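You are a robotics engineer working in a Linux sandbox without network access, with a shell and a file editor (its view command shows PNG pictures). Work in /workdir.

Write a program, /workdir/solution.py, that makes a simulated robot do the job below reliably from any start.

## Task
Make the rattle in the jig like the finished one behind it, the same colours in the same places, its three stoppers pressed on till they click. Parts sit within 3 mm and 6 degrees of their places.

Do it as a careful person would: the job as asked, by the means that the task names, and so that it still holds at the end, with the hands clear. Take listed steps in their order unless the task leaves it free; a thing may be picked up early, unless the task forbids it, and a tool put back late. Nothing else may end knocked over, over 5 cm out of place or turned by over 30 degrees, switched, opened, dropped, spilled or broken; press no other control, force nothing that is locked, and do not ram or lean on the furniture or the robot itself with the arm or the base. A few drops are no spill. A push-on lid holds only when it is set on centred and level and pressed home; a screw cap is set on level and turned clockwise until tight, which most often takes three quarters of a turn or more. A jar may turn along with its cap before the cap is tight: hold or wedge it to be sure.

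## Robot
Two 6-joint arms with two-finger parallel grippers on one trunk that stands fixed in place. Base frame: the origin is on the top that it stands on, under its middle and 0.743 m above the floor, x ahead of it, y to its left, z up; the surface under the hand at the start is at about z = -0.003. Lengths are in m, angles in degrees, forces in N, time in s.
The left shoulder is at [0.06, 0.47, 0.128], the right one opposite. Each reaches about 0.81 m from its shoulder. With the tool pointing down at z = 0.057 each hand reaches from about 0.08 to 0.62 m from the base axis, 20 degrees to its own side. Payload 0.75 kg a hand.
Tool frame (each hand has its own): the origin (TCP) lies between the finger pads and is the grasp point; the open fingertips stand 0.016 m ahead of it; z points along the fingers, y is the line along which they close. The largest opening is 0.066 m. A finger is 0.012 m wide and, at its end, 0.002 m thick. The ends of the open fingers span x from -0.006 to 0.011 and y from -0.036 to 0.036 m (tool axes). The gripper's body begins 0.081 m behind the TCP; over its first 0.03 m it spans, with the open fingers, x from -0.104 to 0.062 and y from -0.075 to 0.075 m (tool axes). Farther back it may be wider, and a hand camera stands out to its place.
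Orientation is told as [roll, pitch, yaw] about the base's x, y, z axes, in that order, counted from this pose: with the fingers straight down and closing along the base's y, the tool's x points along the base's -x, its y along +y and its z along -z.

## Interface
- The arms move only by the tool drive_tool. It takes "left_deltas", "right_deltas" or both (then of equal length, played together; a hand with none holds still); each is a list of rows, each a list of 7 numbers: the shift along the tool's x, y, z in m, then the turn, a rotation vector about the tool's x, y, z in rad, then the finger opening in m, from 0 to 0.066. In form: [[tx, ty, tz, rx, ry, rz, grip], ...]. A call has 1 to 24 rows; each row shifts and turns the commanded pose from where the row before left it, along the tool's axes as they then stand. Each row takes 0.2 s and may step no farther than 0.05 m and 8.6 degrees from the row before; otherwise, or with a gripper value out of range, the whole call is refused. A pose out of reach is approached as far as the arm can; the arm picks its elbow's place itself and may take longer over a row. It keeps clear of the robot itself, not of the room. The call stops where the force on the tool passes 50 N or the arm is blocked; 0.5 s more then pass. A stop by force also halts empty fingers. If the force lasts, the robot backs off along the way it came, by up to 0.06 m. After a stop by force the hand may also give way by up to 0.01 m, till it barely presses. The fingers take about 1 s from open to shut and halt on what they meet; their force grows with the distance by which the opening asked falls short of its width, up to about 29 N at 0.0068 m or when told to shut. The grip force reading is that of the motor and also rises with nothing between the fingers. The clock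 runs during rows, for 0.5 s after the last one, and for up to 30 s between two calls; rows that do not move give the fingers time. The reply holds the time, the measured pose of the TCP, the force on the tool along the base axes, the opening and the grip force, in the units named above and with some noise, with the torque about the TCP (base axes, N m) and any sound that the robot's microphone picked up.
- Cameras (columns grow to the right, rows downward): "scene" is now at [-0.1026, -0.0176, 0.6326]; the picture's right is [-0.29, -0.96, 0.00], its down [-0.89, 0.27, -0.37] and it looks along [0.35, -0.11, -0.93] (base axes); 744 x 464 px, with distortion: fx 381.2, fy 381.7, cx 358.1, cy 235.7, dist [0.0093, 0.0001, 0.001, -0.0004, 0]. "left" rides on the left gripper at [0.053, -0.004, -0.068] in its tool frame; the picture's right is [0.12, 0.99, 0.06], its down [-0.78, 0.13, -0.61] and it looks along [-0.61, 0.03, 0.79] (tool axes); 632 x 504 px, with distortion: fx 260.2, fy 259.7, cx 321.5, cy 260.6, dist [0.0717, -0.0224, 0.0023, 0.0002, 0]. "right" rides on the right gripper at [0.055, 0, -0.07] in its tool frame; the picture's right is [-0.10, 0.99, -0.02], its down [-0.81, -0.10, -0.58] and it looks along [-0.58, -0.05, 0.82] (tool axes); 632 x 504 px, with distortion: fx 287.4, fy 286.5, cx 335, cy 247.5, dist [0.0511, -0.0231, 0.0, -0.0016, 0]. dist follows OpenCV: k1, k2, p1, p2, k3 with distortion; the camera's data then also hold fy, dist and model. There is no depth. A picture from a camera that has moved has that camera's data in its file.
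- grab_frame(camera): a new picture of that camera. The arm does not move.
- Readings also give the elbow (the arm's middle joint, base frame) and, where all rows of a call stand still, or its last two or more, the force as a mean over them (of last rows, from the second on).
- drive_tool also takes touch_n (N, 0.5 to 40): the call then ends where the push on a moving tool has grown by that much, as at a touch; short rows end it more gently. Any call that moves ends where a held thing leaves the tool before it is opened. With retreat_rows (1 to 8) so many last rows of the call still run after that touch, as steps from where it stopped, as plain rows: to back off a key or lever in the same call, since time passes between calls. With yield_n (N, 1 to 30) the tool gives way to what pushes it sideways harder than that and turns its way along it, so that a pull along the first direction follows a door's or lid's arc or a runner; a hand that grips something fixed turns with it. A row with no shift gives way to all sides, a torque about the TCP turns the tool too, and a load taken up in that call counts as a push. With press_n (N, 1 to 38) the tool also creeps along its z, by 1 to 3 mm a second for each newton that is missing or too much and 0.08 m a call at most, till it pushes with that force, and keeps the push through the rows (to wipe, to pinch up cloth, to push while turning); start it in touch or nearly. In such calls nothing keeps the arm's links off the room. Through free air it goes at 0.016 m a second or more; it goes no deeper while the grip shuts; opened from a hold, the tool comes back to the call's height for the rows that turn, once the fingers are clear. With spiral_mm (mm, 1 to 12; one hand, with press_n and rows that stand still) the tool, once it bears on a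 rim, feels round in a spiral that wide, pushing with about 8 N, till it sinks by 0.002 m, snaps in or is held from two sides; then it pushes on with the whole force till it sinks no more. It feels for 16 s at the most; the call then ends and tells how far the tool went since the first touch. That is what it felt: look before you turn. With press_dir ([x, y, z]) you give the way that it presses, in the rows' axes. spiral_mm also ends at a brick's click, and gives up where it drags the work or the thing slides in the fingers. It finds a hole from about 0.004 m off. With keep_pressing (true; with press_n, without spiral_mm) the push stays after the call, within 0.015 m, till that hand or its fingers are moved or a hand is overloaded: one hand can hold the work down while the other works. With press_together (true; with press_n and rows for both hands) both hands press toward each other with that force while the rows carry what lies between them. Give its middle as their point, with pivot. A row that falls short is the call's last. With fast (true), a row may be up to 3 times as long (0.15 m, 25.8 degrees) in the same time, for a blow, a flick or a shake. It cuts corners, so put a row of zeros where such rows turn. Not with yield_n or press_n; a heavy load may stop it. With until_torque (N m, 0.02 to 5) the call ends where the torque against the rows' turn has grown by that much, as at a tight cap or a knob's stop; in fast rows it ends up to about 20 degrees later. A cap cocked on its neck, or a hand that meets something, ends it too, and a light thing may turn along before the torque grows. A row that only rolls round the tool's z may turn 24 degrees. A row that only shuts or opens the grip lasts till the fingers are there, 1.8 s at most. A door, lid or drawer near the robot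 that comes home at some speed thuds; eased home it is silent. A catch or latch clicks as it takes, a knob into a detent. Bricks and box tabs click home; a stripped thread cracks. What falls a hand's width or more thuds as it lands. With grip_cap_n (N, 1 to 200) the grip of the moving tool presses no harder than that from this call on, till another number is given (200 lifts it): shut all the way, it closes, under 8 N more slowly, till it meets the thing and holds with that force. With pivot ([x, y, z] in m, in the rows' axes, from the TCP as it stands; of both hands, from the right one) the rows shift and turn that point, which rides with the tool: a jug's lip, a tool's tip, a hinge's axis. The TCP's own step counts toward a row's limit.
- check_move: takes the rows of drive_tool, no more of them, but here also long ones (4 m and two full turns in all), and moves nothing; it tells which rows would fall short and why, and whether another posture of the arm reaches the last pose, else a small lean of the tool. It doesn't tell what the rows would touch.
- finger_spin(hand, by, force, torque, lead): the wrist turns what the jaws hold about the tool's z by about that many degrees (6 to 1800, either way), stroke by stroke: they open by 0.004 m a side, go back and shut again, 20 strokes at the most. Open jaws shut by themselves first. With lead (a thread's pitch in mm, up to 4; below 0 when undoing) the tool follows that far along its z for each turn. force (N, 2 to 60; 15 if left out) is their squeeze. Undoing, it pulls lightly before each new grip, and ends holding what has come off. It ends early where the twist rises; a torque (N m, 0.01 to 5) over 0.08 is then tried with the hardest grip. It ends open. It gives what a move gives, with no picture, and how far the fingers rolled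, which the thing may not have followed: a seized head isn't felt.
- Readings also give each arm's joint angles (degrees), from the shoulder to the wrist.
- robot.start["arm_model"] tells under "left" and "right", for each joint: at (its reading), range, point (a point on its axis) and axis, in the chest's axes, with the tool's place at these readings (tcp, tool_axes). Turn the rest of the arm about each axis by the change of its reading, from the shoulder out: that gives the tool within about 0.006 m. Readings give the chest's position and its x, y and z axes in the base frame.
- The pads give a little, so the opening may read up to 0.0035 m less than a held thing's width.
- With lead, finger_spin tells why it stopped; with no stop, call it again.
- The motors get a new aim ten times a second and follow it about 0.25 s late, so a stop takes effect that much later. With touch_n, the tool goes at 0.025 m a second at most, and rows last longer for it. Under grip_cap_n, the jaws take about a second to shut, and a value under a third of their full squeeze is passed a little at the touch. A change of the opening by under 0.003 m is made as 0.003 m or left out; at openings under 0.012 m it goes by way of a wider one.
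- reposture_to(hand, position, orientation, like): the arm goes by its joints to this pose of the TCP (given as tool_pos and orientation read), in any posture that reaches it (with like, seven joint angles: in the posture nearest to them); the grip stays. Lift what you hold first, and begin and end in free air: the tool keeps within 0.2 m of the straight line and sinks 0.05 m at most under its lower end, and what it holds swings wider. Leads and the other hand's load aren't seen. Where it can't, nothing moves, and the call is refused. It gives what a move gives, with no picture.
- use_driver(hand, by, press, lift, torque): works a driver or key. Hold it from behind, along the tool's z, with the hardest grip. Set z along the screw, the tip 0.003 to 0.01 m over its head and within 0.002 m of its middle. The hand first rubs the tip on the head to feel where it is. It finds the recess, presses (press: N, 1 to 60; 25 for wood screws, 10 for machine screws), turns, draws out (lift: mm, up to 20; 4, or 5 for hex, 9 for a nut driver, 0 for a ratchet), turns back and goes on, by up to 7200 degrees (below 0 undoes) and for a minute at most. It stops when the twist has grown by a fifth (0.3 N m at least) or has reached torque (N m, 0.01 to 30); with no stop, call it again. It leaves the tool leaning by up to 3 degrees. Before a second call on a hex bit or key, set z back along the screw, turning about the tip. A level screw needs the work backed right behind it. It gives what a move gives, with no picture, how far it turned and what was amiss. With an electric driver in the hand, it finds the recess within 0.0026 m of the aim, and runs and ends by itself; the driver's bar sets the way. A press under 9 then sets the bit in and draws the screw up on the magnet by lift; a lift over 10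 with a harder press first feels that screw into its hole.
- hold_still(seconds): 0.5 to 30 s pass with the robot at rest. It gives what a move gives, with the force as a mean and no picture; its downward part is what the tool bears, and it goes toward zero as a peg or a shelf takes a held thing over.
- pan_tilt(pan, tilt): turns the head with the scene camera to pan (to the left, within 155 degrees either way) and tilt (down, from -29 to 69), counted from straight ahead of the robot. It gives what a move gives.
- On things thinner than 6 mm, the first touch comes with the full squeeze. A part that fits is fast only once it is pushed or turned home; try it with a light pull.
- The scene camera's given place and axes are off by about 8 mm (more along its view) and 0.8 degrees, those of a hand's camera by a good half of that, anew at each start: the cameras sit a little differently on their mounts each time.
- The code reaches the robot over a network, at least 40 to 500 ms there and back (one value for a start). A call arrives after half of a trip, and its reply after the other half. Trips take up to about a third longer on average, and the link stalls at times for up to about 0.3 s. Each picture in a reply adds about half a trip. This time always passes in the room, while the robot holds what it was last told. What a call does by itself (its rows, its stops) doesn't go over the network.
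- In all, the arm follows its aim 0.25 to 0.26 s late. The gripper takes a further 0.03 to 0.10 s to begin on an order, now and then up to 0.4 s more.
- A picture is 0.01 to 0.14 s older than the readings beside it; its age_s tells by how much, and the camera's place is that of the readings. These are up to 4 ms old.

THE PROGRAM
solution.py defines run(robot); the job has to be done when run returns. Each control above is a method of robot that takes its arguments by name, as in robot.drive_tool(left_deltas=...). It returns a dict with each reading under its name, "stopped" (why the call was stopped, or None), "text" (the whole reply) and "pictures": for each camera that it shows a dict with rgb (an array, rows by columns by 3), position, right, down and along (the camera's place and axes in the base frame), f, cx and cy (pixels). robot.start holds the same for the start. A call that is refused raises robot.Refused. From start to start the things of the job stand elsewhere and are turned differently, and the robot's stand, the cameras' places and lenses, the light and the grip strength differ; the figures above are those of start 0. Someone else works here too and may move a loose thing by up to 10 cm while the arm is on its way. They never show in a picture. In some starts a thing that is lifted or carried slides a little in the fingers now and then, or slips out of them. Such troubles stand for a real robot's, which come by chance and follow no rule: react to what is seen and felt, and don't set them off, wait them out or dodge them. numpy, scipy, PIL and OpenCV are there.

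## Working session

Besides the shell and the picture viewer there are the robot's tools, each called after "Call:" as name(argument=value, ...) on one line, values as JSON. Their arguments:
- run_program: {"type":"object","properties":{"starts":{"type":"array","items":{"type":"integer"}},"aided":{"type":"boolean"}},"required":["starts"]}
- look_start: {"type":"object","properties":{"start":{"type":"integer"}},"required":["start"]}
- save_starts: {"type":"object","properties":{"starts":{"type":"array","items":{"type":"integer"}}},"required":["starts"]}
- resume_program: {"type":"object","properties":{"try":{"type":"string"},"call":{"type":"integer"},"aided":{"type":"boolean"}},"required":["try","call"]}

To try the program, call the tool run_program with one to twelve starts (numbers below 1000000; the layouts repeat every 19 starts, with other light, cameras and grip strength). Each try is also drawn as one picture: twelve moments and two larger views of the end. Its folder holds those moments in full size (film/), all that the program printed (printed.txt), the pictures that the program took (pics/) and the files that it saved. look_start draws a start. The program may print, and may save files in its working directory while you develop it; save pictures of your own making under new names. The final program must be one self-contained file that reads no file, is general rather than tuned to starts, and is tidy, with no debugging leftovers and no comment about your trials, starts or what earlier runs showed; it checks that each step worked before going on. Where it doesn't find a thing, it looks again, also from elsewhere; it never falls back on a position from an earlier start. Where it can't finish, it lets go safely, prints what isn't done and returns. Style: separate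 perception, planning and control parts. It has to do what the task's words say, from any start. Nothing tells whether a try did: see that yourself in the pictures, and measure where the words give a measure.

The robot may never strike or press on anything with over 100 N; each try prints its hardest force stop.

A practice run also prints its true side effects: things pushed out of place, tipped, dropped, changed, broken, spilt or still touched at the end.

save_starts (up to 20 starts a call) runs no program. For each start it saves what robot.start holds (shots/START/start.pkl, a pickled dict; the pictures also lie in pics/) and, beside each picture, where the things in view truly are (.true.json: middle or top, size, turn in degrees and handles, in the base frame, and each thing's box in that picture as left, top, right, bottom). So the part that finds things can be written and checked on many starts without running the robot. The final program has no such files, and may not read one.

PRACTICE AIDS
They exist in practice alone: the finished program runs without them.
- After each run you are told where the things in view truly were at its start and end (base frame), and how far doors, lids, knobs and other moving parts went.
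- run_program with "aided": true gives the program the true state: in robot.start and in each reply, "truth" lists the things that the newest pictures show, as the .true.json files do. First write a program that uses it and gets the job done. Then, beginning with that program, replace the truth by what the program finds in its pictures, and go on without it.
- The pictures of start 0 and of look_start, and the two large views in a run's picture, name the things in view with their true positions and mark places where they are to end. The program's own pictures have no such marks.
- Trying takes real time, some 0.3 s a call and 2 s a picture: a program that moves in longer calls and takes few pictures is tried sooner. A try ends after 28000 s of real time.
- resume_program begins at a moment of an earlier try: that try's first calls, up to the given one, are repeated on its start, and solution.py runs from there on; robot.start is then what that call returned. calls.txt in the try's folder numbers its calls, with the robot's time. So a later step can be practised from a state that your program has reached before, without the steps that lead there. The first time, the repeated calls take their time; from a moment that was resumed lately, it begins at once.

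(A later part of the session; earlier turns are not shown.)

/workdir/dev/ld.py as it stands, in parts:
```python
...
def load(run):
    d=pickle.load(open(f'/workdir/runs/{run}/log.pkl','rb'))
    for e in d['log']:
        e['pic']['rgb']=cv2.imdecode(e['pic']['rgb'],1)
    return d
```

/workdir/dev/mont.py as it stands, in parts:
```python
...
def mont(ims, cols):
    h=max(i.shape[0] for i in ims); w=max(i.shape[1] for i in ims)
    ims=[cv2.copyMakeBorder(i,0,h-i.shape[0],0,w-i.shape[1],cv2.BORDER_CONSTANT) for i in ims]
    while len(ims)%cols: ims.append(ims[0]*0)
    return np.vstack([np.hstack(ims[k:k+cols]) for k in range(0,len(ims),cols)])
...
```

View /workdir/dev/v.png

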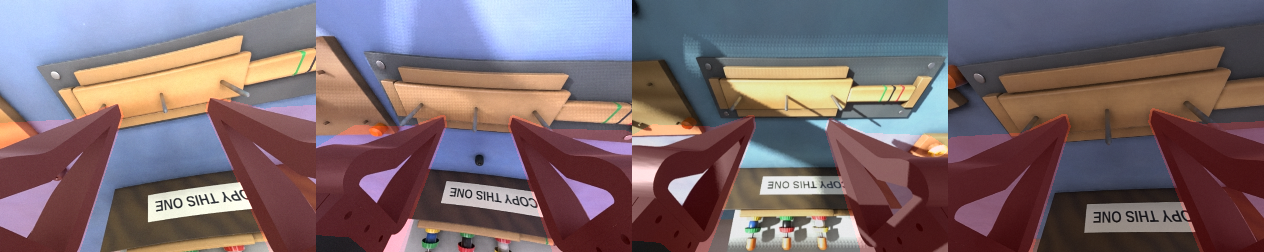

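```bash
cd /workdir; ls; ls src dev; cat dev/build.py; cat src/10_geometry.py src/20_things.py
```

```text
dev
pics
runs
shots
solution.py
src
start0
dev:
S.py
ba0.py
ba1.py
ba_007_start14.pkl
ba_007_start19.pkl
ba_007_start3.pkl
ba_007_start4.pkl
base.py
build.py
err1.py
fing.py
fr.py
ld.py
m0.png
m1.png
m2.png
m3.png
m4.png
mont.py
plot.py
t1.py
v.png

src:
10_geometry.py
20_things.py
30_views.py
32_jig.py
import sys,glob,os
os.chdir('/workdir')
src='\n\n'.join(open(f).read() for f in sorted(glob.glob('src/*.py')))
open('dev/S.py','w').write(src)
if len(sys.argv)>1:
    extra=''.join('\n\n'+open(f'dev/{a}.py').read() for a in sys.argv[1:] if a!='final')
    open('solution.py','w').write(src+extra)
print(src.count('\n'),'lines')
"""Assemble the rattle in the jig like the finished one behind it.

The head camera finds the jig and the loose parts. Each hand camera is calibrated against its
own fingers and against the jig, and reads the colours off the finished rattle. The parts are
then threaded layer by layer under the hand camera, and the stoppers are pressed till they click.
A part that one arm cannot both fetch and thread is passed to the other arm over the table.

Lengths are in metres and angles in radians. Poses are 4 x 4 matrices.
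"""
import itertools
from dataclasses import dataclass, field

import cv2
import numpy as np
from scipy.linalg import block_diag
from scipy.spatial.transform import Rotation

# ======================================================================================
# Geometry
# ======================================================================================

MM = 1e-3
DEG = np.pi / 180
UP = np.array([0.0, 0.0, 1.0])
SIDES = ("left", "right")
FINGERS_DOWN = np.diag([-1.0, 1.0, -1.0])
invert = np.linalg.inv


def length(vectors):
    return np.linalg.norm(vectors, axis=-1)


def unit(vectors):
    return vectors / (length(vectors)[..., None] + 1e-12)


def wrap(angle):
    return (angle + np.pi) % (2 * np.pi) - np.pi


def heading(vector):
    return np.arctan2(vector[1], vector[0])


def turn(x=0.0, y=0.0, z=0.0):
    """The rotation matrix of a rotation vector."""
    return cv2.Rodrigues(np.array([x, y, z], float))[0]


def turn_vector(rotation):
    return Rotation.from_matrix(rotation).as_rotvec()


def turn_between(a, b):
    """The shortest rotation that takes direction a to direction b."""
    axis = np.cross(a, b)
    return turn(*unit(axis) * np.arctan2(length(axis), a @ b))


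def frame(rotation=np.eye(3), origin=(0.0, 0.0, 0.0)):
    pose = np.eye(4)
    pose[:3, :3], pose[:3, 3] = rotation, origin
    return pose


def twist(values):
    """A pose from three angles and three lengths."""
    return frame(turn(*values[:3]), values[3:6])


def shifted(pose, shift):
    return frame(pose[:3, :3], pose[:3, 3] + shift)


def blend(first, second, share):
    rotation = turn(*share * turn_vector(second[:3, :3] @ first[:3, :3].T)) @ first[:3, :3]
    return frame(rotation, first[:3, 3] + share * (second[:3, 3] - first[:3, 3]))


def apply(pose, points):
    return np.asarray(points) @ pose[:3, :3].T + pose[:3, 3]


def circle(radius, height=0.0, count=36):
    angles = np.arange(count) * 2 * np.pi / count
    return np.stack([radius * np.cos(angles), radius * np.sin(angles), np.full(count, height)], 1)


def corners(box):
    """The eight corners of a box given by its lowest and highest corner."""
    return np.array(list(itertools.product(*np.transpose(box))))


def plane_grid(half_x, half_y, step, height=0.0):
    """Points of a level grid around the origin: x runs along the columns, y along the rows."""
    x, y = (np.arange(-round(half / step), round(half / step) + 1) * step for half in (half_x, half_y))
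    return np.stack(np.broadcast_arrays(x[None], y[:, None], height), -1)


class Kinematics:
    """One arm as waist, shoulder, elbow and a three-joint wrist; all angles zero is straight up."""

    def __init__(self, model, chest):
        points = np.array(model["point"]) + chest
        self.shoulder = points[1]
        self.links = length(np.diff([points[1], points[3], points[5], np.add(model["tcp"], chest)], axis=0))
        self.limits = np.radians(model["range"])[[0, 1, 3, 4, 5, 6]]
        tool = frame(np.transpose(model["tool_axes"]), np.add(model["tcp"], chest))
        self.limits[1:3] += (self.inverse(tool)[1:3] - np.radians(model["at"])[[1, 3]])[:, None]

    def skeleton(self, joints):
        """Shoulder, elbow and wrist, and the tool's pose."""
        upper = turn(z=joints[0]) @ turn(y=joints[1])
        fore = upper @ turn(y=joints[2])
        hand = fore @ turn(z=joints[3]) @ turn(y=joints[4]) @ turn(z=joints[5])
        elbow = self.shoulder + self.links[0] * upper[:, 2]
        wrist = elbow + self.links[1] * fore[:, 2]
        return np.array([self.shoulder, elbow, wrist]), frame(hand, wrist + self.links[2] * hand[:, 2])

    def forward(self, joints):
        return self.skeleton(joints)[1]

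    def inverse(self, pose):
        """Joint angles with the elbow up; beyond reach the arm comes out straight."""
        upper, fore, hand = self.links
        wrist = pose[:3, 3] - hand * pose[:3, 2] - self.shoulder
        elbow = np.arccos(np.clip((wrist @ wrist - upper ** 2 - fore ** 2) / (2 * upper * fore), -1, 1))
        shoulder = (np.arctan2(length(wrist[:2]), wrist[2])
                    - np.arctan2(fore * np.sin(elbow), upper + fore * np.cos(elbow)))
        rest = (turn(z=heading(wrist)) @ turn(y=shoulder + elbow)).T @ pose[:3, :3]
        return np.array([heading(wrist), shoulder, elbow, heading(rest[:, 2]),
                         np.arccos(np.clip(rest[2, 2], -1, 1)), np.arctan2(rest[2, 1], -rest[2, 0])])

    def slack(self, joints):
        """The least angle by which the joints stay off their limits and off awkward postures."""
        low = np.maximum(self.limits[:, 0], np.radians([-170, -90, 20, -110, 8, -180]))
        high = np.minimum(self.limits[:, 1], np.radians([170, 180, 160, 110, 180, 180]))
        return min((joints - low).min(), (high - joints).min())
# ======================================================================================
# The shapes of things
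# ======================================================================================

# The jig's frame: x from the handle to the far pin, y toward the finished rattle, z from the
# table. The jig, the boards and the parts share one scale factor, which is measured.
PIN_X = np.array([-21.2, 44.5, 110.2]) * MM
PIN_RADIUS = 2.0 * MM
PIN_TOP = 64.0 * MM
PADDLE_TOP = 22.3 * MM
PLATE = np.array([[-160, -45.1, 0], [160, 45.1, 10.3]]) * MM
RAILS = np.array([[[-35.8, -36.1, 10.3], [125, -23, 19.1]], [[-35.8, 23, 10.3], [125, 36.1, 19.1]],
                  [[136, -22, 10.3], [149.2, 22, 19.1]], [[-150.1, -22, 10.3], [-136, 22, 19.1]]]) * MM
STICK = np.array([[[-45, -23, 10.3], [136, 23, 22.3]], [[-136, -13, 10.3], [-45, 13, 22.3]]]) * MM
PINS = np.array([[[x - PIN_RADIUS, -PIN_RADIUS, PADDLE_TOP], [x + PIN_RADIUS, PIN_RADIUS, PIN_TOP]]
                 for x in PIN_X])
SCREWS = np.array([[x, y, 11.2] for x in (-147.4, 147.4) for y in (-35.4, 35.4)]) * MM
SCREW_RADIUS = 3.7 * MM
BOARD = np.array([[-90, -60, 0], [90, 60, 12]]) * MM
BOARD_PEGS = np.array([[x, y, 12] for x in (-60, 0, 60) for y in (-30, 30)]) * MM

# A finger in the tool's frame, with y counted outward from its gripping face.
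MAX_OPENING = 0.066
TIP_Z = 16.0 * MM
TIP_FRONT = np.array([7.8 * MM, 0.0, TIP_Z])
TIP_BACK = np.array([-2.3 * MM, 0.0, TIP_Z])
TIP_OUTER = TIP_FRONT + [0.0, 1.4 * MM, 0.0]
BACK_EDGE = np.array([-0.159, 0.0, -1.0])
OUTER_EDGE = np.array([0.266, 0.260, -1.0])
BLADE = np.array([TIP_FRONT, TIP_BACK, TIP_OUTER, TIP_BACK + 0.085 * BACK_EDGE,
                  TIP_OUTER + 0.075 * OUTER_EDGE])
KNUCKLE = corners(np.array([[-10, 4, -62], [22, 36, -26]]) * MM)
```

```bash
cd /workdir; cat src/30_views.py src/32_jig.py
```

```text
# ======================================================================================
# Perception: pictures and edge fitting
# ======================================================================================


class View:
    """A picture with its lens; pose is the best known place of its camera."""

    def __init__(self, name, picture):
        self.name = name
        self.rgb = np.asarray(picture["rgb"], np.float32)
        self.focal = np.array([picture["f"], picture.get("fy", picture["f"])])
        self.centre = np.array([picture["cx"], picture["cy"]])
        self.distortion = np.array(picture.get("dist", np.zeros(5)), float)
        axes = np.transpose([picture["right"], picture["down"], picture["along"]])
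        self.nominal = frame(Rotation.from_matrix(axes).as_matrix(), picture["position"])
        self.pose = self.nominal
        self.hidden = np.zeros(self.rgb.shape[:2], np.uint8)
        self.joints = self.tool = self.opening = None

    def pixels(self, points):
        """Where points given in the camera's frame appear."""
        flat = np.clip(points[..., :2] / np.maximum(points[..., 2:], 1e-3), -6, 6)
        x, y = flat[..., 0], flat[..., 1]
        k1, k2, p1, p2, k3 = self.distortion
        r2 = np.minimum(x * x + y * y, 2.5)
        gain = 1 + r2 * (k1 + r2 * (k2 + r2 * k3))
        bent = [x * gain + 2 * p1 * x * y + p2 * (r2 + 2 * x * x),
                y * gain + 2 * p2 * x * y + p1 * (r2 + 2 * y * y)]
        return np.stack(bent, -1) * self.focal + self.centre

    def project(self, points):
        """Where points given in the base frame appear."""
        return self.pixels(apply(invert(self.pose), points))

    def sample(self, pixels, image=None):
        image = self.rgb if image is None else image
        grid = np.asarray(pixels, np.float32).reshape(len(pixels), -1, 2)
        values = cv2.remap(image, grid, None, cv2.INTER_LINEAR, borderMode=cv2.BORDER_REPLICATE)
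        return values.reshape(pixels.shape[:-1] + image.shape[2:])

    def shows(self, pixels):
        """Which pixels lie well inside the picture and are not hidden."""
        inside = (pixels > 4).all(-1) & (pixels < np.array(self.hidden.shape[::-1]) - 5).all(-1)
        central = length((pixels - self.centre) / self.focal) < 1.4
        return inside & central & (self.sample(pixels, self.hidden) == 0)

    def hide(self, points, margin=3):
        """Mark the picture of a convex body as of no use."""
        hull = cv2.convexHull(np.round(self.project(points)).astype(np.int32))
        cv2.fillConvexPoly(self.hidden, hull, 255)
        cv2.polylines(self.hidden, [hull], True, 255, 2 * margin + 1)

    def without(self, bodies, margin=3):
        """A copy of this view in which more convex bodies are hidden."""
        other = object.__new__(View)
        other.__dict__.update(self.__dict__, hidden=self.hidden.copy())
        for points in bodies:
            other.hide(points, margin)
        return other


def warmth(colours):
    """Positive on wood, near zero on grey, negative on the table."""
    return (colours[..., 0] - colours[..., 2]) / (colours[..., 0] + colours[..., 2] + 20)


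def brightness(colours):
    return np.log(colours.mean(-1) + 12)


def chroma(colours):
    """Red against green and green against blue: much the same in light and in shade."""
    return (colours[..., :2] - colours[..., 1:]) / (colours[..., :2] + colours[..., 1:] + 16)


def outward_normals(to_pixels, points, tangents, outward):
    """The unit normals of an outline in the picture."""
    here = to_pixels(points)
    normals = unit((to_pixels(points + 1e-4 * tangents) - here)[:, ::-1] * [-1, 1])
    return normals * np.sign(((to_pixels(points + 1e-4 * outward) - here) * normals).sum(1))[:, None]


def find_edges(view, pixels, normals, reach, inwardness):
    """Search along each normal for the step from inside to outside: its place and its strength."""
    steps = np.arange(-reach - 3, reach + 4)
    lines = pixels[:, None] + normals[:, None] * steps[:, None]
    along = (normals[:, ::-1] * [-1, 1])[:, None]
    colours = sum(view.sample(lines + side * along) for side in (-1, 0, 1)) / 3
    level = inwardness(colours)
    level = (level[:, :-2] + level[:, 1:-1] + level[:, 2:]) / 3
    drop = level[:, :-4] - level[:, 4:]
    best = (drop * np.exp(-0.35 * (steps[3:-3] / reach) ** 2)).argmax(1)
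    rows = np.arange(len(best))
    slope = length(colours[:, 2:] - colours[:, :-2])
    peak = best + 1 + slope[rows[:, None], best[:, None] + [1, 2, 3]].argmax(1)
    before, top, after = (slope[rows, peak + k] for k in (-1, 0, 1))
    fraction = np.clip(0.5 * (after - before) / np.maximum(2 * top - before - after, 1e-3), -1, 1)
    return pixels + normals * (steps[peak + 1] + fraction)[:, None], drop[rows, best]


def solve(residuals, values, mean, covariance, tolerance, rounds=3):
    """Robust least squares with a Gaussian prior: the best values and their covariance."""
    prior = invert(covariance)
    for _ in range(rounds):
        errors = residuals(values)
        slopes = np.stack([residuals(values + step) - errors for step in 1e-6 * np.eye(len(values))], 1) / 1e-6
        change = np.zeros(len(values))
        for _ in range(4):
            weighted = slopes.T / (1 + ((errors + slopes @ change) / tolerance) ** 2)
            information = weighted @ slopes + prior
            change = -np.linalg.solve(information, weighted @ errors + prior @ (values - mean))
        values = values + change
    return values, invert(information)


@dataclass
class Fit:
    values: np.ndarray
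    covariance: np.ndarray
    matched: int = 0
    tried: int = 1

    @property
    def quality(self):
        return self.matched / self.tried


def fit_outline(measure, values, mean, covariance, reaches):
    """Fit a model to edges that are sought ever closer to it.

    measure(values, reach) gives the number of edge points sought and a function that tells, for
    any values, by how many pixels the model misses those that were found.
    """
    fit = Fit(values, covariance)
    for reach in reaches:
        tried, residuals = measure(fit.values, reach)
        if tried < 8:
            return Fit(values, covariance)
        best, spread = solve(residuals, fit.values, mean, covariance, max(0.6, reach / 4), rounds=2)
        fit = Fit(best, spread, int((abs(residuals(best)) < 1.0).sum()), tried)
    return fit
# ======================================================================================
# Perception: the jig, the boards and the calibration of arms and cameras
# ======================================================================================

JIG_BOXES = np.concatenate([[PLATE], RAILS, STICK, PINS])
JIG_WARMTH = np.array([0] + [1] * 6 + [0] * 3 + [-1])  # the last entry is the table
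FIRST_PIN, SCREW = 7, -2


def first_hit(boxes, eye, points):
    """The box that each ray from the eye meets first (-1: none), and at what share of its way."""
    shares = (boxes - eye) / (points - eye + 1e-12)[:, None, None]
    enter, leave = shares.min(2).max(-1), shares.max(2).min(-1)
    enter = np.where((enter < leave) & (enter > 0), enter, np.inf)
    return np.where(np.isfinite(enter.min(1)), enter.argmin(1), -1), enter.min(1)


def jig_outline(eye, focal):
    """The points of the jig's outline seen from the eye: tangents, outward ways, owners, signs."""
    pieces = []
    for owner, box in enumerate(JIG_BOXES[:5]):
        for axis, side, level in itertools.product((0, 1), repeat=3):
            along = np.arange(box[0, axis] + 2 * MM, box[1, axis] - MM, 4 * MM)
            points = np.tile([box[side, 0], box[side, 1], box[level, 2]], (len(along), 1))
            points[:, axis] = along
            pieces.append((points, np.eye(3)[axis], np.eye(3)[1 - axis] * (2 * side - 1) + UP * (2 * level - 1), owner))
    for number, x in enumerate(PIN_X):
        across = unit(np.cross(UP, [x, 0, 0] - eye))
        axis = [x, 0, 0] + np.linspace(PADDLE_TOP + 5 * MM, PIN_TOP - 4 * MM, 18)[:, None] * UP
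        pieces += [(axis + way * PIN_RADIUS, UP, way, FIRST_PIN + number) for way in (across, -across)]
    ring = circle(1.0, count=10)
    pieces += [(screw + SCREW_RADIUS * ring, np.cross(UP, ring), ring, SCREW) for screw in SCREWS]
    points, tangents, outward = (np.vstack([np.broadcast_to(piece[k], piece[0].shape) for piece in pieces])
                                 for k in range(3))
    owners = np.concatenate([np.full(len(piece[0]), piece[3]) for piece in pieces])

    across = unit(np.cross(tangents, points - eye))
    outward = across * np.sign((across * outward).sum(1))[:, None]
    pixel = outward * length(points - eye)[:, None] / focal
    inside, beside, outside = (first_hit(JIG_BOXES, eye, points + k * pixel)[0] for k in (-1.5, 0.5, 3))
    signs = np.sign(JIG_WARMTH[inside] - JIG_WARMTH[outside])
    clean = (JIG_WARMTH[beside] == JIG_WARMTH[outside]) | (owners >= FIRST_PIN)
    seen = np.where(owners == SCREW, first_hit(JIG_BOXES, eye, points)[1] > 0.99,
                    (inside == owners) & (signs != 0) & clean)
    seen &= (length(pixel) < 1.1 * MM) | ((owners >= 0) & (owners < FIRST_PIN))
    return points[seen], tangents[seen], outward[seen], owners[seen], signs[seen]


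def match_from_above(view, boxes, levels, around, span, turns, scales=(1.0,)):
    """Find a flat pattern of warm and cool boxes near a pose: how well it matches, and its pose."""
    step = 4 * MM if view.name == "scene" else 3 * MM
    half = abs(boxes[..., :2]).max((0, 1)) + 0.016
    height = boxes[0, 1, 2]
    grid = plane_grid(*half, step)
    pattern = np.full(grid.shape[:2], -0.7, np.float32)
    for box, level in zip(boxes, levels):
        pattern[((grid >= box[0]) & (grid <= box[1]))[..., :2].all(-1)] = level
    pattern = cv2.GaussianBlur(pattern, (0, 0), 0.8)
    warm = cv2.GaussianBlur(warmth(view.rgb), (0, 0), 0.8)
    warm[view.hidden > 0] = np.percentile(warm, 30)
    grid = plane_grid(*half + span, step, height)
    best = (-1.0, around)
    for angle, scale in itertools.product(turns, scales):
        pose = around @ frame(turn(z=angle) * scale)
        scores = cv2.matchTemplate(view.sample(view.project(apply(pose, grid)), warm), pattern, cv2.TM_CCOEFF_NORMED)
        _, score, _, place = cv2.minMaxLoc(scores)
        if score > best[0]:
            offset = (np.array(place) - (np.array(scores.shape[::-1]) - 1) / 2) * step
            best = (score, pose @ frame(origin=[*offset, 0]))
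    return best


class Calibration:
    """A Gaussian estimate of the joints' offsets, the cameras' mounts and the jig's pose and scale."""

    JOINTS = {"left": slice(0, 6), "right": slice(6, 12)}
    MOUNT = {"left": slice(12, 18), "right": slice(18, 24), "scene": slice(24, 30)}
    JIG = slice(30, 35)
    WOBBLE = slice(35, 41)  # what the model leaves unexplained in one picture
    PLAY = slice(41, 44)  # the stick's shift and turn between the rails

    def __init__(self, kinematics, brackets):
        self.kinematics, self.brackets = kinematics, brackets
        joints = np.radians([2.5, 0.7, 0.7, 5.0, 2.5, 3.5])
        mount = [0.8 * DEG] * 3 + [3 * MM, 3 * MM, 6 * MM]
        head = [0.8 * DEG] * 3 + [6 * MM, 6 * MM, 12 * MM]
        self.state = np.r_[np.zeros(30), 0.3, 0.0, -4 * MM, 0.0, 1.0]
        self.covariance = np.diag(np.r_[joints, joints, mount, mount, head, 0.3, 0.3, 5 * MM, 1.0, 0.05] ** 2)
        self.play = np.zeros(3)

    @property
    def scale(self):
        return self.state[34]

    @property
    def table(self):
        return self.state[32]

    def offsets(self, side):
        return self.state[self.JOINTS[side]]

    def jig(self, values=None):
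        """The jig's frame, with its scale."""
        x, y, z, yaw, scale = (self.state if values is None else values)[self.JIG]
        return frame(turn(z=yaw) * scale, [x, y, z])

    def mount(self, name, values):
        return self.brackets.get(name, np.eye(4)) @ twist(values[self.MOUNT[name]])

    def carrier(self, view, values):
        """The true pose of the tool or the head that carries a camera."""
        if view.name == "scene":
            return view.nominal
        return self.kinematics[view.name].forward(view.joints + values[self.JOINTS[view.name]])

    def place(self, view):
        """Give a view the best known poses of its camera and its tool."""
        if view.name != "scene":
            view.joints = self.kinematics[view.name].inverse(view.nominal @ invert(self.brackets[view.name]))
        view.tool = self.carrier(view, self.state)
        view.pose = view.tool @ self.mount(view.name, self.state)

    def learn_from_fingers(self, view):
        """Correct a hand camera's mount by the outline of the open fingers."""
        edges = [(TIP_FRONT, TIP_BACK - TIP_FRONT, [0, -1, 1], 10), (TIP_BACK, 0.04 * BACK_EDGE, [-1, -1, 0], 20),
                 (TIP_OUTER, 0.018 * OUTER_EDGE, [1, 0, 1], 16)]
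        one = np.concatenate([[(start + [0, view.opening / 2, 0] + share * way, way, out)
                               for share in np.linspace(0.12, 0.88, count)] for start, way, out, count in edges])
        points, tangents, outward = np.concatenate([one, one * [1, -1, 1]]).transpose(1, 0, 2)

        def to_pixels(values, some):
            return view.pixels(apply(invert(self.mount(view.name, values)), some))

        def measure(values, reach):
            found, drop = find_edges(view, to_pixels(values, points), normals, reach, lambda c: -brightness(c))
            return len(points), lambda v: ((to_pixels(v, points) - found) * normals).sum(1)[drop > 0.1]

        normals = outward_normals(lambda some: to_pixels(self.state, some), points, tangents, outward)
        light = cv2.GaussianBlur(brightness(view.rgb), (0, 0), 1.0)
        shifts = plane_grid(44, 44, 2)[..., :2].reshape(-1, 1, 2)
        rough = to_pixels(self.state, points)
        for pixels, ways in zip(np.split(rough, 2), np.split(normals, 2)):
            contrast = view.sample(pixels + shifts + 3 * ways, light) - view.sample(pixels + shifts - 3 * ways, light)
            pixels += shifts[np.clip(contrast, -0.4, 0.4).mean(1).argmax()]
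        start, _ = solve(lambda v: (to_pixels(v, points) - rough).ravel() / 10, self.state, self.state,
                         self.covariance, 10.0)
        fit = fit_outline(measure, start, self.state, self.covariance, (7, 4, 3))
        if fit.quality > 0.75:
            self.state, self.covariance = fit.values, fit.covariance
            self.place(view)
        return fit.quality > 0.75

    def learn_from_jig(self, view, rough=None):
        """Fit the jig's edges, from a rough pose if one is given; gives the stick's frame or None."""
        wobble = [0.15 * DEG] * 3 + [0.5 * MM] * 3 if view.name != "scene" else [0.2 * DEG] * 3 + [3 * MM] * 3
        mean = np.r_[self.state, np.zeros(6), self.play]
        covariance = block_diag(self.covariance, np.diag(np.r_[wobble, 0.4 * MM, 0.4 * MM, 0.2 * DEG] ** 2))

        def seen_from_camera(values):
            camera = self.carrier(view, values) @ twist(values[self.WOBBLE]) @ self.mount(view.name, values)
            return invert(camera) @ self.jig(values)

        def stick(values):
            x, y, angle = values[self.PLAY]
            return frame(turn(z=angle), [x, y - angle * PIN_X[1], 0])

        def measure(values, reach):
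            pose = seen_from_camera(values)
            outline = jig_outline(invert(pose)[:3, 3], view.focal[0])
            shown = view.shows(view.pixels(apply(pose, outline[0]))) if len(outline[0]) else []
            if sum(shown) < 40:
                return 0, None
            points, tangents, outward, owners, signs = (column[shown] for column in outline)
            normals = outward_normals(lambda some: view.pixels(apply(pose, some)), points, tangents, outward)

            def to_pixels(v):
                moved = np.where((owners >= FIRST_PIN)[:, None], apply(stick(v), points), points)
                return view.pixels(apply(seen_from_camera(v), moved))

            def inwardness(colours):
                return np.where((owners == SCREW)[:, None], 0.4 * brightness(colours), signs[:, None] * warmth(colours))

            found, drop = find_edges(view, to_pixels(values), normals, reach, inwardness)
            return len(points), lambda v: ((to_pixels(v) - found) * normals).sum(1)[drop > 0.04]

        start = mean
        if rough is not None:
            marks = corners(RAILS[0] * [1, 0, 1] + [[0, -0.04, 0], [0, 0.04, 0]])[::2]
            target = view.project(apply(rough, marks))
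            start, _ = solve(lambda v: (view.pixels(apply(seen_from_camera(v), marks)) - target).ravel() / 2,
                             mean, mean, covariance, 100.0, rounds=4)
        fit = fit_outline(measure, start, mean, covariance, (4, 3, 2) if view.name == "scene" else (10, 6, 4, 3))
        if fit.quality < 0.6 or fit.matched < 50:
            return None
        self.state, self.covariance, self.play = fit.values[:35], fit.covariance[:35, :35], fit.values[self.PLAY]
        self.place(view)
        return view.pose @ seen_from_camera(fit.values) @ stick(fit.values)

    def find_jig(self, view):
        """Search the head camera's whole picture for the jig."""
        score, pose = match_from_above(view, JIG_BOXES[:7], JIG_WARMTH, frame(origin=[0.25, 0.0, self.table]),
                                       0.4, np.arange(0, 360, 4) * DEG)
        if score < 0.6:
            return False
        self.state[[30, 31, 33]] = *pose[:2, 3], heading(pose[:, 0])
        return self.learn_from_jig(view) is not None

    def track_jig(self, view, first=False):
        """The stick's frame in a hand camera's view, searched for if it is not where expected."""
        stick = None if first else self.learn_from_jig(view)
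        if stick is None:
            span, turns = (0.07, np.arange(-16, 17, 2)) if first else (0.024, np.arange(-4, 5, 2))
            score, pose = match_from_above(view, JIG_BOXES[:7], JIG_WARMTH, self.jig(), span, turns * DEG,
                                           (0.88, 0.94, 1.0, 1.06, 1.12))
            stick = self.learn_from_jig(view, pose) if score > 0.4 else None
        return stick


def finger_bodies(view):
    """The convex pieces of both fingers, in the base frame."""
    return [apply(view.tool, (piece + [0, view.opening / 2, 0]) * [1, way, 1])
            for piece in (BLADE, KNUCKLE) for way in (1, -1)]
```

```bash
cd /workdir; cat dev/t1.py dev/ld.py dev/mont.py dev/base.py dev/plot.py; ls runs; cat shots/0/pics/000_scene.true.json | head -80
```

```text
from S import *
from ld import *
from mont import mont
import time,sys,S
np.set_printoptions(linewidth=200,suppress=True,precision=1)
def rp(rep,s): return frame(Rotation.from_euler('xyz',rep[s+'_orientation'],degrees=True).as_matrix()@FINGERS_DOWN,rep[s+'_tool_pos'])
U=np.r_[[57.3]*3,[1e3]*3]
fo=S.fit_outline; last=[]
def spy(*a):
    f=fo(*a); last.append((f,a[0])); return f
S.fit_outline=spy
ims=[]
for run in sys.argv[1:]:
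    d=load(run); st=pickle.load(open(f'../shots/{run.split("start")[1]}/start.pkl','rb'))
    kin={s:Kinematics(st['arm_model'][s],st['chest position']) for s in SIDES}
    cal=Calibration(kin,{s:invert(rp(st,s))@View(s,st['pictures'][s]).nominal for s in SIDES})
    t=time.time(); v=View('scene',d['log'][0]['pic']); cal.place(v); print(run,cal.find_jig(v),cal.state[30:]*[1e3,1e3,1e3,57.3,1e3],time.time()-t)
    W=[];Q=[]
    for i,e in enumerate(d['log'][1:22]):
        v=View('right',e['pic']); v.opening=e['rep']['right_opening']; cal.place(v)
        if i==0: print('fingers',cal.learn_from_fingers(v),cal.state[18:24]*U)
        v=v.without(finger_bodies(v)); r=cal.track_jig(v,i==0); f=last[-1][0]; W.append(f.values[35:41]*U); Q.append(round(f.quality*100))
        if i==2: ims.append(np.where(v.hidden[...,None]>0,v.rgb*[1,1,1]+[50,0,0],v.rgb).clip(0,255).astype(np.uint8)[::2,::2,::-1])
    print(Q,'wobble*10',np.array(W).std(0)*10); print('off',cal.state[6:12]*57.3,'mount',cal.state[18:24]*U,'jig',cal.state[30:]*[1e3,1e3,1e3,57.3,1e3],'sd',np.sqrt(np.diag(cal.covariance))[30:]*[1e3,1e3,1e3,57.3,1e3],cal.play*1e3,time.time()-t)
    print([ (t['centre'],t['yaw'],t['size'][0]/.27,t['foot_top_z']) for t in d['truth'] if t['name']=='rattle stick'][0])
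cv2.imwrite('v.png',mont(ims,4))
import pickle, cv2, numpy as np
def load(run):
    d=pickle.load(open(f'/workdir/runs/{run}/log.pkl','rb'))
    for e in d['log']:
        e['pic']['rgb']=cv2.imdecode(e['pic']['rgb'],1)
    return d
import sys, cv2, numpy as np
def mont(ims, cols):
    h=max(i.shape[0] for i in ims); w=max(i.shape[1] for i in ims)
    ims=[cv2.copyMakeBorder(i,0,h-i.shape[0],0,w-i.shape[1],cv2.BORDER_CONSTANT) for i in ims]
    while len(ims)%cols: ims.append(ims[0]*0)
    return np.vstack([np.hstack(ims[k:k+cols]) for k in range(0,len(ims),cols)])
if __name__=='__main__':
    # mont.py cols file[:x0,y0,x1,y1[:scale]] ...
    cols=int(sys.argv[1]); ims=[]
    for a in sys.argv[2:]:
        p=a.split(':'); im=cv2.imread(p[0])
        if len(p)>1 and p[1]:
            x0,y0,x1,y1=map(int,p[1].split(',')); im=im[y0:y1,x0:x1]
        if len(p)>2: im=cv2.resize(im,None,fx=float(p[2]),fy=float(p[2]),interpolation=cv2.INTER_CUBIC if float(p[2])>1 else cv2.INTER_AREA)
        ims.append(im)
    cv2.imwrite('/workdir/dev/v.png',mont(ims,cols))
import numpy as np, time, pickle, cv2
from scipy.spatial.transform import Rotation as Rot
R0 = np.diag([-1., 1., -1.])
def rpy2R(o): return Rot.from_euler('xyz', o, degrees=True).as_matrix() @ R0
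def R2rpy(R): return Rot.from_matrix(R @ R0).as_euler('xyz', degrees=True)
class Arm:
    def __init__(s, robot, side):
        s.r = robot; s.side = side; s.upd(robot.start)
        s.cp = s.p.copy(); s.cR = s.R.copy(); s.g = min(0.066, s.rep[side+'_opening'])
    def upd(s, rep):
        s.rep = rep; s.p = np.array(rep[s.side+'_tool_pos']); s.R = rpy2R(rep[s.side+'_orientation'])
    def rows(s, p, R, g, step=0.04, ang=8.0):
        rv = Rot.from_matrix(s.cR.T @ R).as_rotvec()
        n = int(max(1, np.ceil(np.linalg.norm(p-s.cp)/step), np.ceil(np.degrees(np.linalg.norm(rv))/ang)))
        out = []; Rk = s.cR
        for k in range(n):
            out.append([float(x) for x in (*(Rk.T @ (p-s.cp)/n), *(rv/n), g)])
            Rk = Rk @ Rot.from_rotvec(rv/n).as_matrix()
        return out
    def move(s, p, R=None, g=None, step=0.04, still=0, **kw):
        p = np.array(p, float); R = s.cR if R is None else R; g = s.g if g is None else g
        rows = s.rows(p, R, g, step) + [[0,0,0,0,0,0,g]]*still
        for i in range(0, len(rows), 24):
            s.upd(s.r.drive_tool(**{s.side+'_deltas': rows[i:i+24]}, **kw))
        s.cp = p; s.cR = R; s.g = g
        s.show()
        return s.rep
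    def show(s):
        print(s.side, 't', s.rep['clock'], 'cmd', np.round(s.cp,4), 'err mm', np.round((s.p-s.cp)*1e3,1), 'deg', np.round(np.degrees(Rot.from_matrix(s.R@s.cR.T).as_rotvec()),1), 'F', s.rep[s.side+'_ft_force'], 'open', s.rep[s.side+'_opening'], s.rep['stopped'])
import cv2,numpy as np
from mont import mont
COL=[(200,0,0),(0,0,220),(0,150,0),(0,150,220),(180,0,180),(150,150,0),(0,0,0),(120,120,120),(60,120,160),(255,150,100)]
def plot(series,title='',w=400,h=300,lines=False,xl=None,yl=None,cols=COL):
    im=np.full((h,w,3),255,np.uint8); X=np.concatenate([s[0] for s in series]); Y=np.concatenate([s[1] for s in series])
    xl=xl or (X.min(),X.max()+1e-9); yl=yl or (Y.min(),Y.max()+1e-9)
    f=lambda x,y:np.stack([(np.array(x)-xl[0])/(xl[1]-xl[0])*(w-50)+40,h-20-(np.array(y)-yl[0])/(yl[1]-yl[0])*(h-35)],-1).round().astype(np.int32)
    for l,a in ((xl,0),(yl,1)):
        st=10**np.floor(np.log10((l[1]-l[0])/4)); st*=next(m for m in (1,2,5,10) if (l[1]-l[0])/st/m<9)
        for v in np.arange(np.ceil(l[0]/st),l[1]/st)*st:
            p=f([v,v],yl) if a==0 else f(xl,[v,v]); cv2.line(im,tuple(p[0]),tuple(p[1]),(220,220,220)); cv2.putText(im,f'{v:.3g}',(p[0][0]-10,h-5) if a==0 else (2,p[0][1]+4),0,.35,(0,0,0))
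    for s,c in zip(series,cols):
        p=f(*s)
        if lines: cv2.polylines(im,[p],False,c,1,cv2.LINE_AA)
        else:
            for q in p: cv2.circle(im,tuple(q),2,c,-1)
    cv2.putText(im,title,(45,12),0,.45,(0,0,0)); return im
def show(ims,cols): cv2.imwrite('/workdir/dev/v.png',mont(ims,cols))
002_start1
003_start0
004_start1
006_start14
006_start19
006_start3
006_start4
007_start14
007_start19
007_start3
007_start4
008_start12
008_start2
{"time_s": 0.0, "things": [{"name": "red bottle top", "centre": [0.127, 0.276, 0.021], "size": [0.032, 0.031, 0.007], "yaw": 94.0, "tilt": 0, "foot_top_z": [0.018, 0.025], "box": [148, 285, 168, 304]}, {"name": "white bead", "centre": [0.169, -0.35, 0.005], "size": [0.017, 0.017, 0.016], "yaw": 107.0, "tilt": 0, "foot_top_z": [-0.003, 0.013], "box": [485, 174, 496, 185]}, {"name": "yellow bottle top", "centre": [0.142, 0.214, 0.021], "size": [0.032, 0.031, 0.007], "yaw": -76.0, "tilt": 0, "foot_top_z": [0.018, 0.025], "box": [184, 266, 203, 285]}, {"name": "green bottle top", "centre": [0.063, 0.257, 0.021], "size": [0.032, 0.031, 0.007], "yaw": -68.0, "tilt": 0, "foot_top_z": [0.018, 0.025], "box": [164, 318, 184, 339]}, {"name": "black bead", "centre": [0.358, -0.095, 0.005], "size": [0.017, 0.017, 0.016], "yaw": -108.0, "tilt": 0, "foot_top_z": [-0.003, 0.013], "box": [331, 128, 340, 140]}, {"name": "red bottle top", "centre": [0.08, 0.199, 0.021], "size": [0.032, 0.031, 0.007], "yaw": 112.0, "tilt": 0, "foot_top_z": [0.018, 0.025], "box": [199, 298, 218, 317]}, {"name": "yellow bottle top", "centre": [0.095, 0.137, 0.021], "size": [0.032, 0.031, 0.007], "yaw": 109.0, "tilt": 0, "foot_top_z": [0.018, 0.025], "box": [234, 279, 253, 298]}, {"name": "blue bead", "centre": [0.318, -0.485, 0.005], "size": [0.017, 0.017, 0.016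], "yaw": -47.0, "tilt": 0, "foot_top_z": [-0.003, 0.013], "box": [516, 96, 527, 108]}, {"name": "green bottle top", "centre": [0.158, 0.154, 0.021], "size": [0.032, 0.031, 0.007], "yaw": 89.0, "tilt": 0, "foot_top_z": [0.018, 0.025], "box": [218, 248, 236, 266]}, {"name": "stopper", "centre": [0.295, -0.258, 0.017], "size": [0.016, 0.016, 0.016], "yaw": -97.0, "tilt": 0, "foot_top_z": [0.009, 0.025], "box": [418, 130, 428, 140]}, {"name": "stopper", "centre": [0.259, -0.337, 0.017], "size": [0.016, 0.016, 0.016], "yaw": -16.0, "tilt": 0, "foot_top_z": [0.009, 0.025], "box": [462, 135, 472, 145]}, {"name": "stopper", "centre": [0.268, -0.42, 0.017], "size": [0.016, 0.016, 0.016], "yaw": 8.0, "tilt": 0, "foot_top_z": [0.009, 0.025], "box": [500, 120, 510, 131]}, {"name": "bead board", "centre": [0.267, -0.344, 0.006], "size": [0.182, 0.121, 0.018], "yaw": -79.0, "tilt": 0, "foot_top_z": [-0.003, 0.015], "box": [413, 99, 524, 184]}, {"name": "bottle top board", "centre": [0.112, 0.205, 0.01], "size": [0.182, 0.121, 0.026], "yaw": -75.0, "tilt": 0, "foot_top_z": [-0.003, 0.023], "box": [140, 237, 269, 353]}, {"name": "finished rattle", "centre": [0.462, -0.057, 0.105], "size": [0.27, 0.044, 0.061], "yaw": -86.0, "tilt": 20, "foot_top_z": [0.069, 0.141], "box": [229, 26, 370, 98]}]}
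```

View /workdir/start0/pics/000_scene.png

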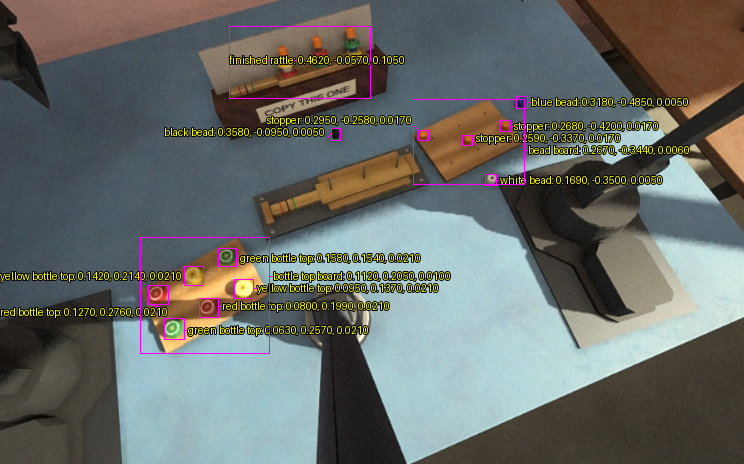

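```bash
cd /workdir/dev; cat > t2.py <<'E'
from ld import *
from mont import mont
ims=[]
for run in ['007_start3','007_start19','007_start4']:
    d=load(run)
    for i in (2,27,30): ims.append(d['log'][i]['pic']['rgb'][...,::-1])
cv2.imwrite('v.png',mont(ims,3))
E
python3 t2.py; ls ../runs/004_start1/pics ../runs/003_start0/pics | head -120 | tr '\n' ' '
```

```text
../runs/003_start0/pics: 000_left.json 000_left.png 000_right.json 000_right.png 000_scene.json 000_scene.png 003_right.json 003_right.png 007_right.json 007_right.png 010_right.json 010_right.png 014_right.json 014_right.png 016_left.json 016_left.png 018_left.json 018_left.png 064_scene.json 064_scene.png  ../runs/004_start1/pics: 000_left.json 000_left.png 000_right.json 000_right.png 000_scene.json 000_scene.png 003_right.json 003_right.png 008_right.json 008_right.png 013_right.json 013_right.png 017_right.json 017_right.png 021_right.json 021_right.png 023_right.json 023_right.png 025_right.json 025_right.png 028_right.json 028_right.png 031_left.json 031_left.png 036_left.json 036_left.png 
```

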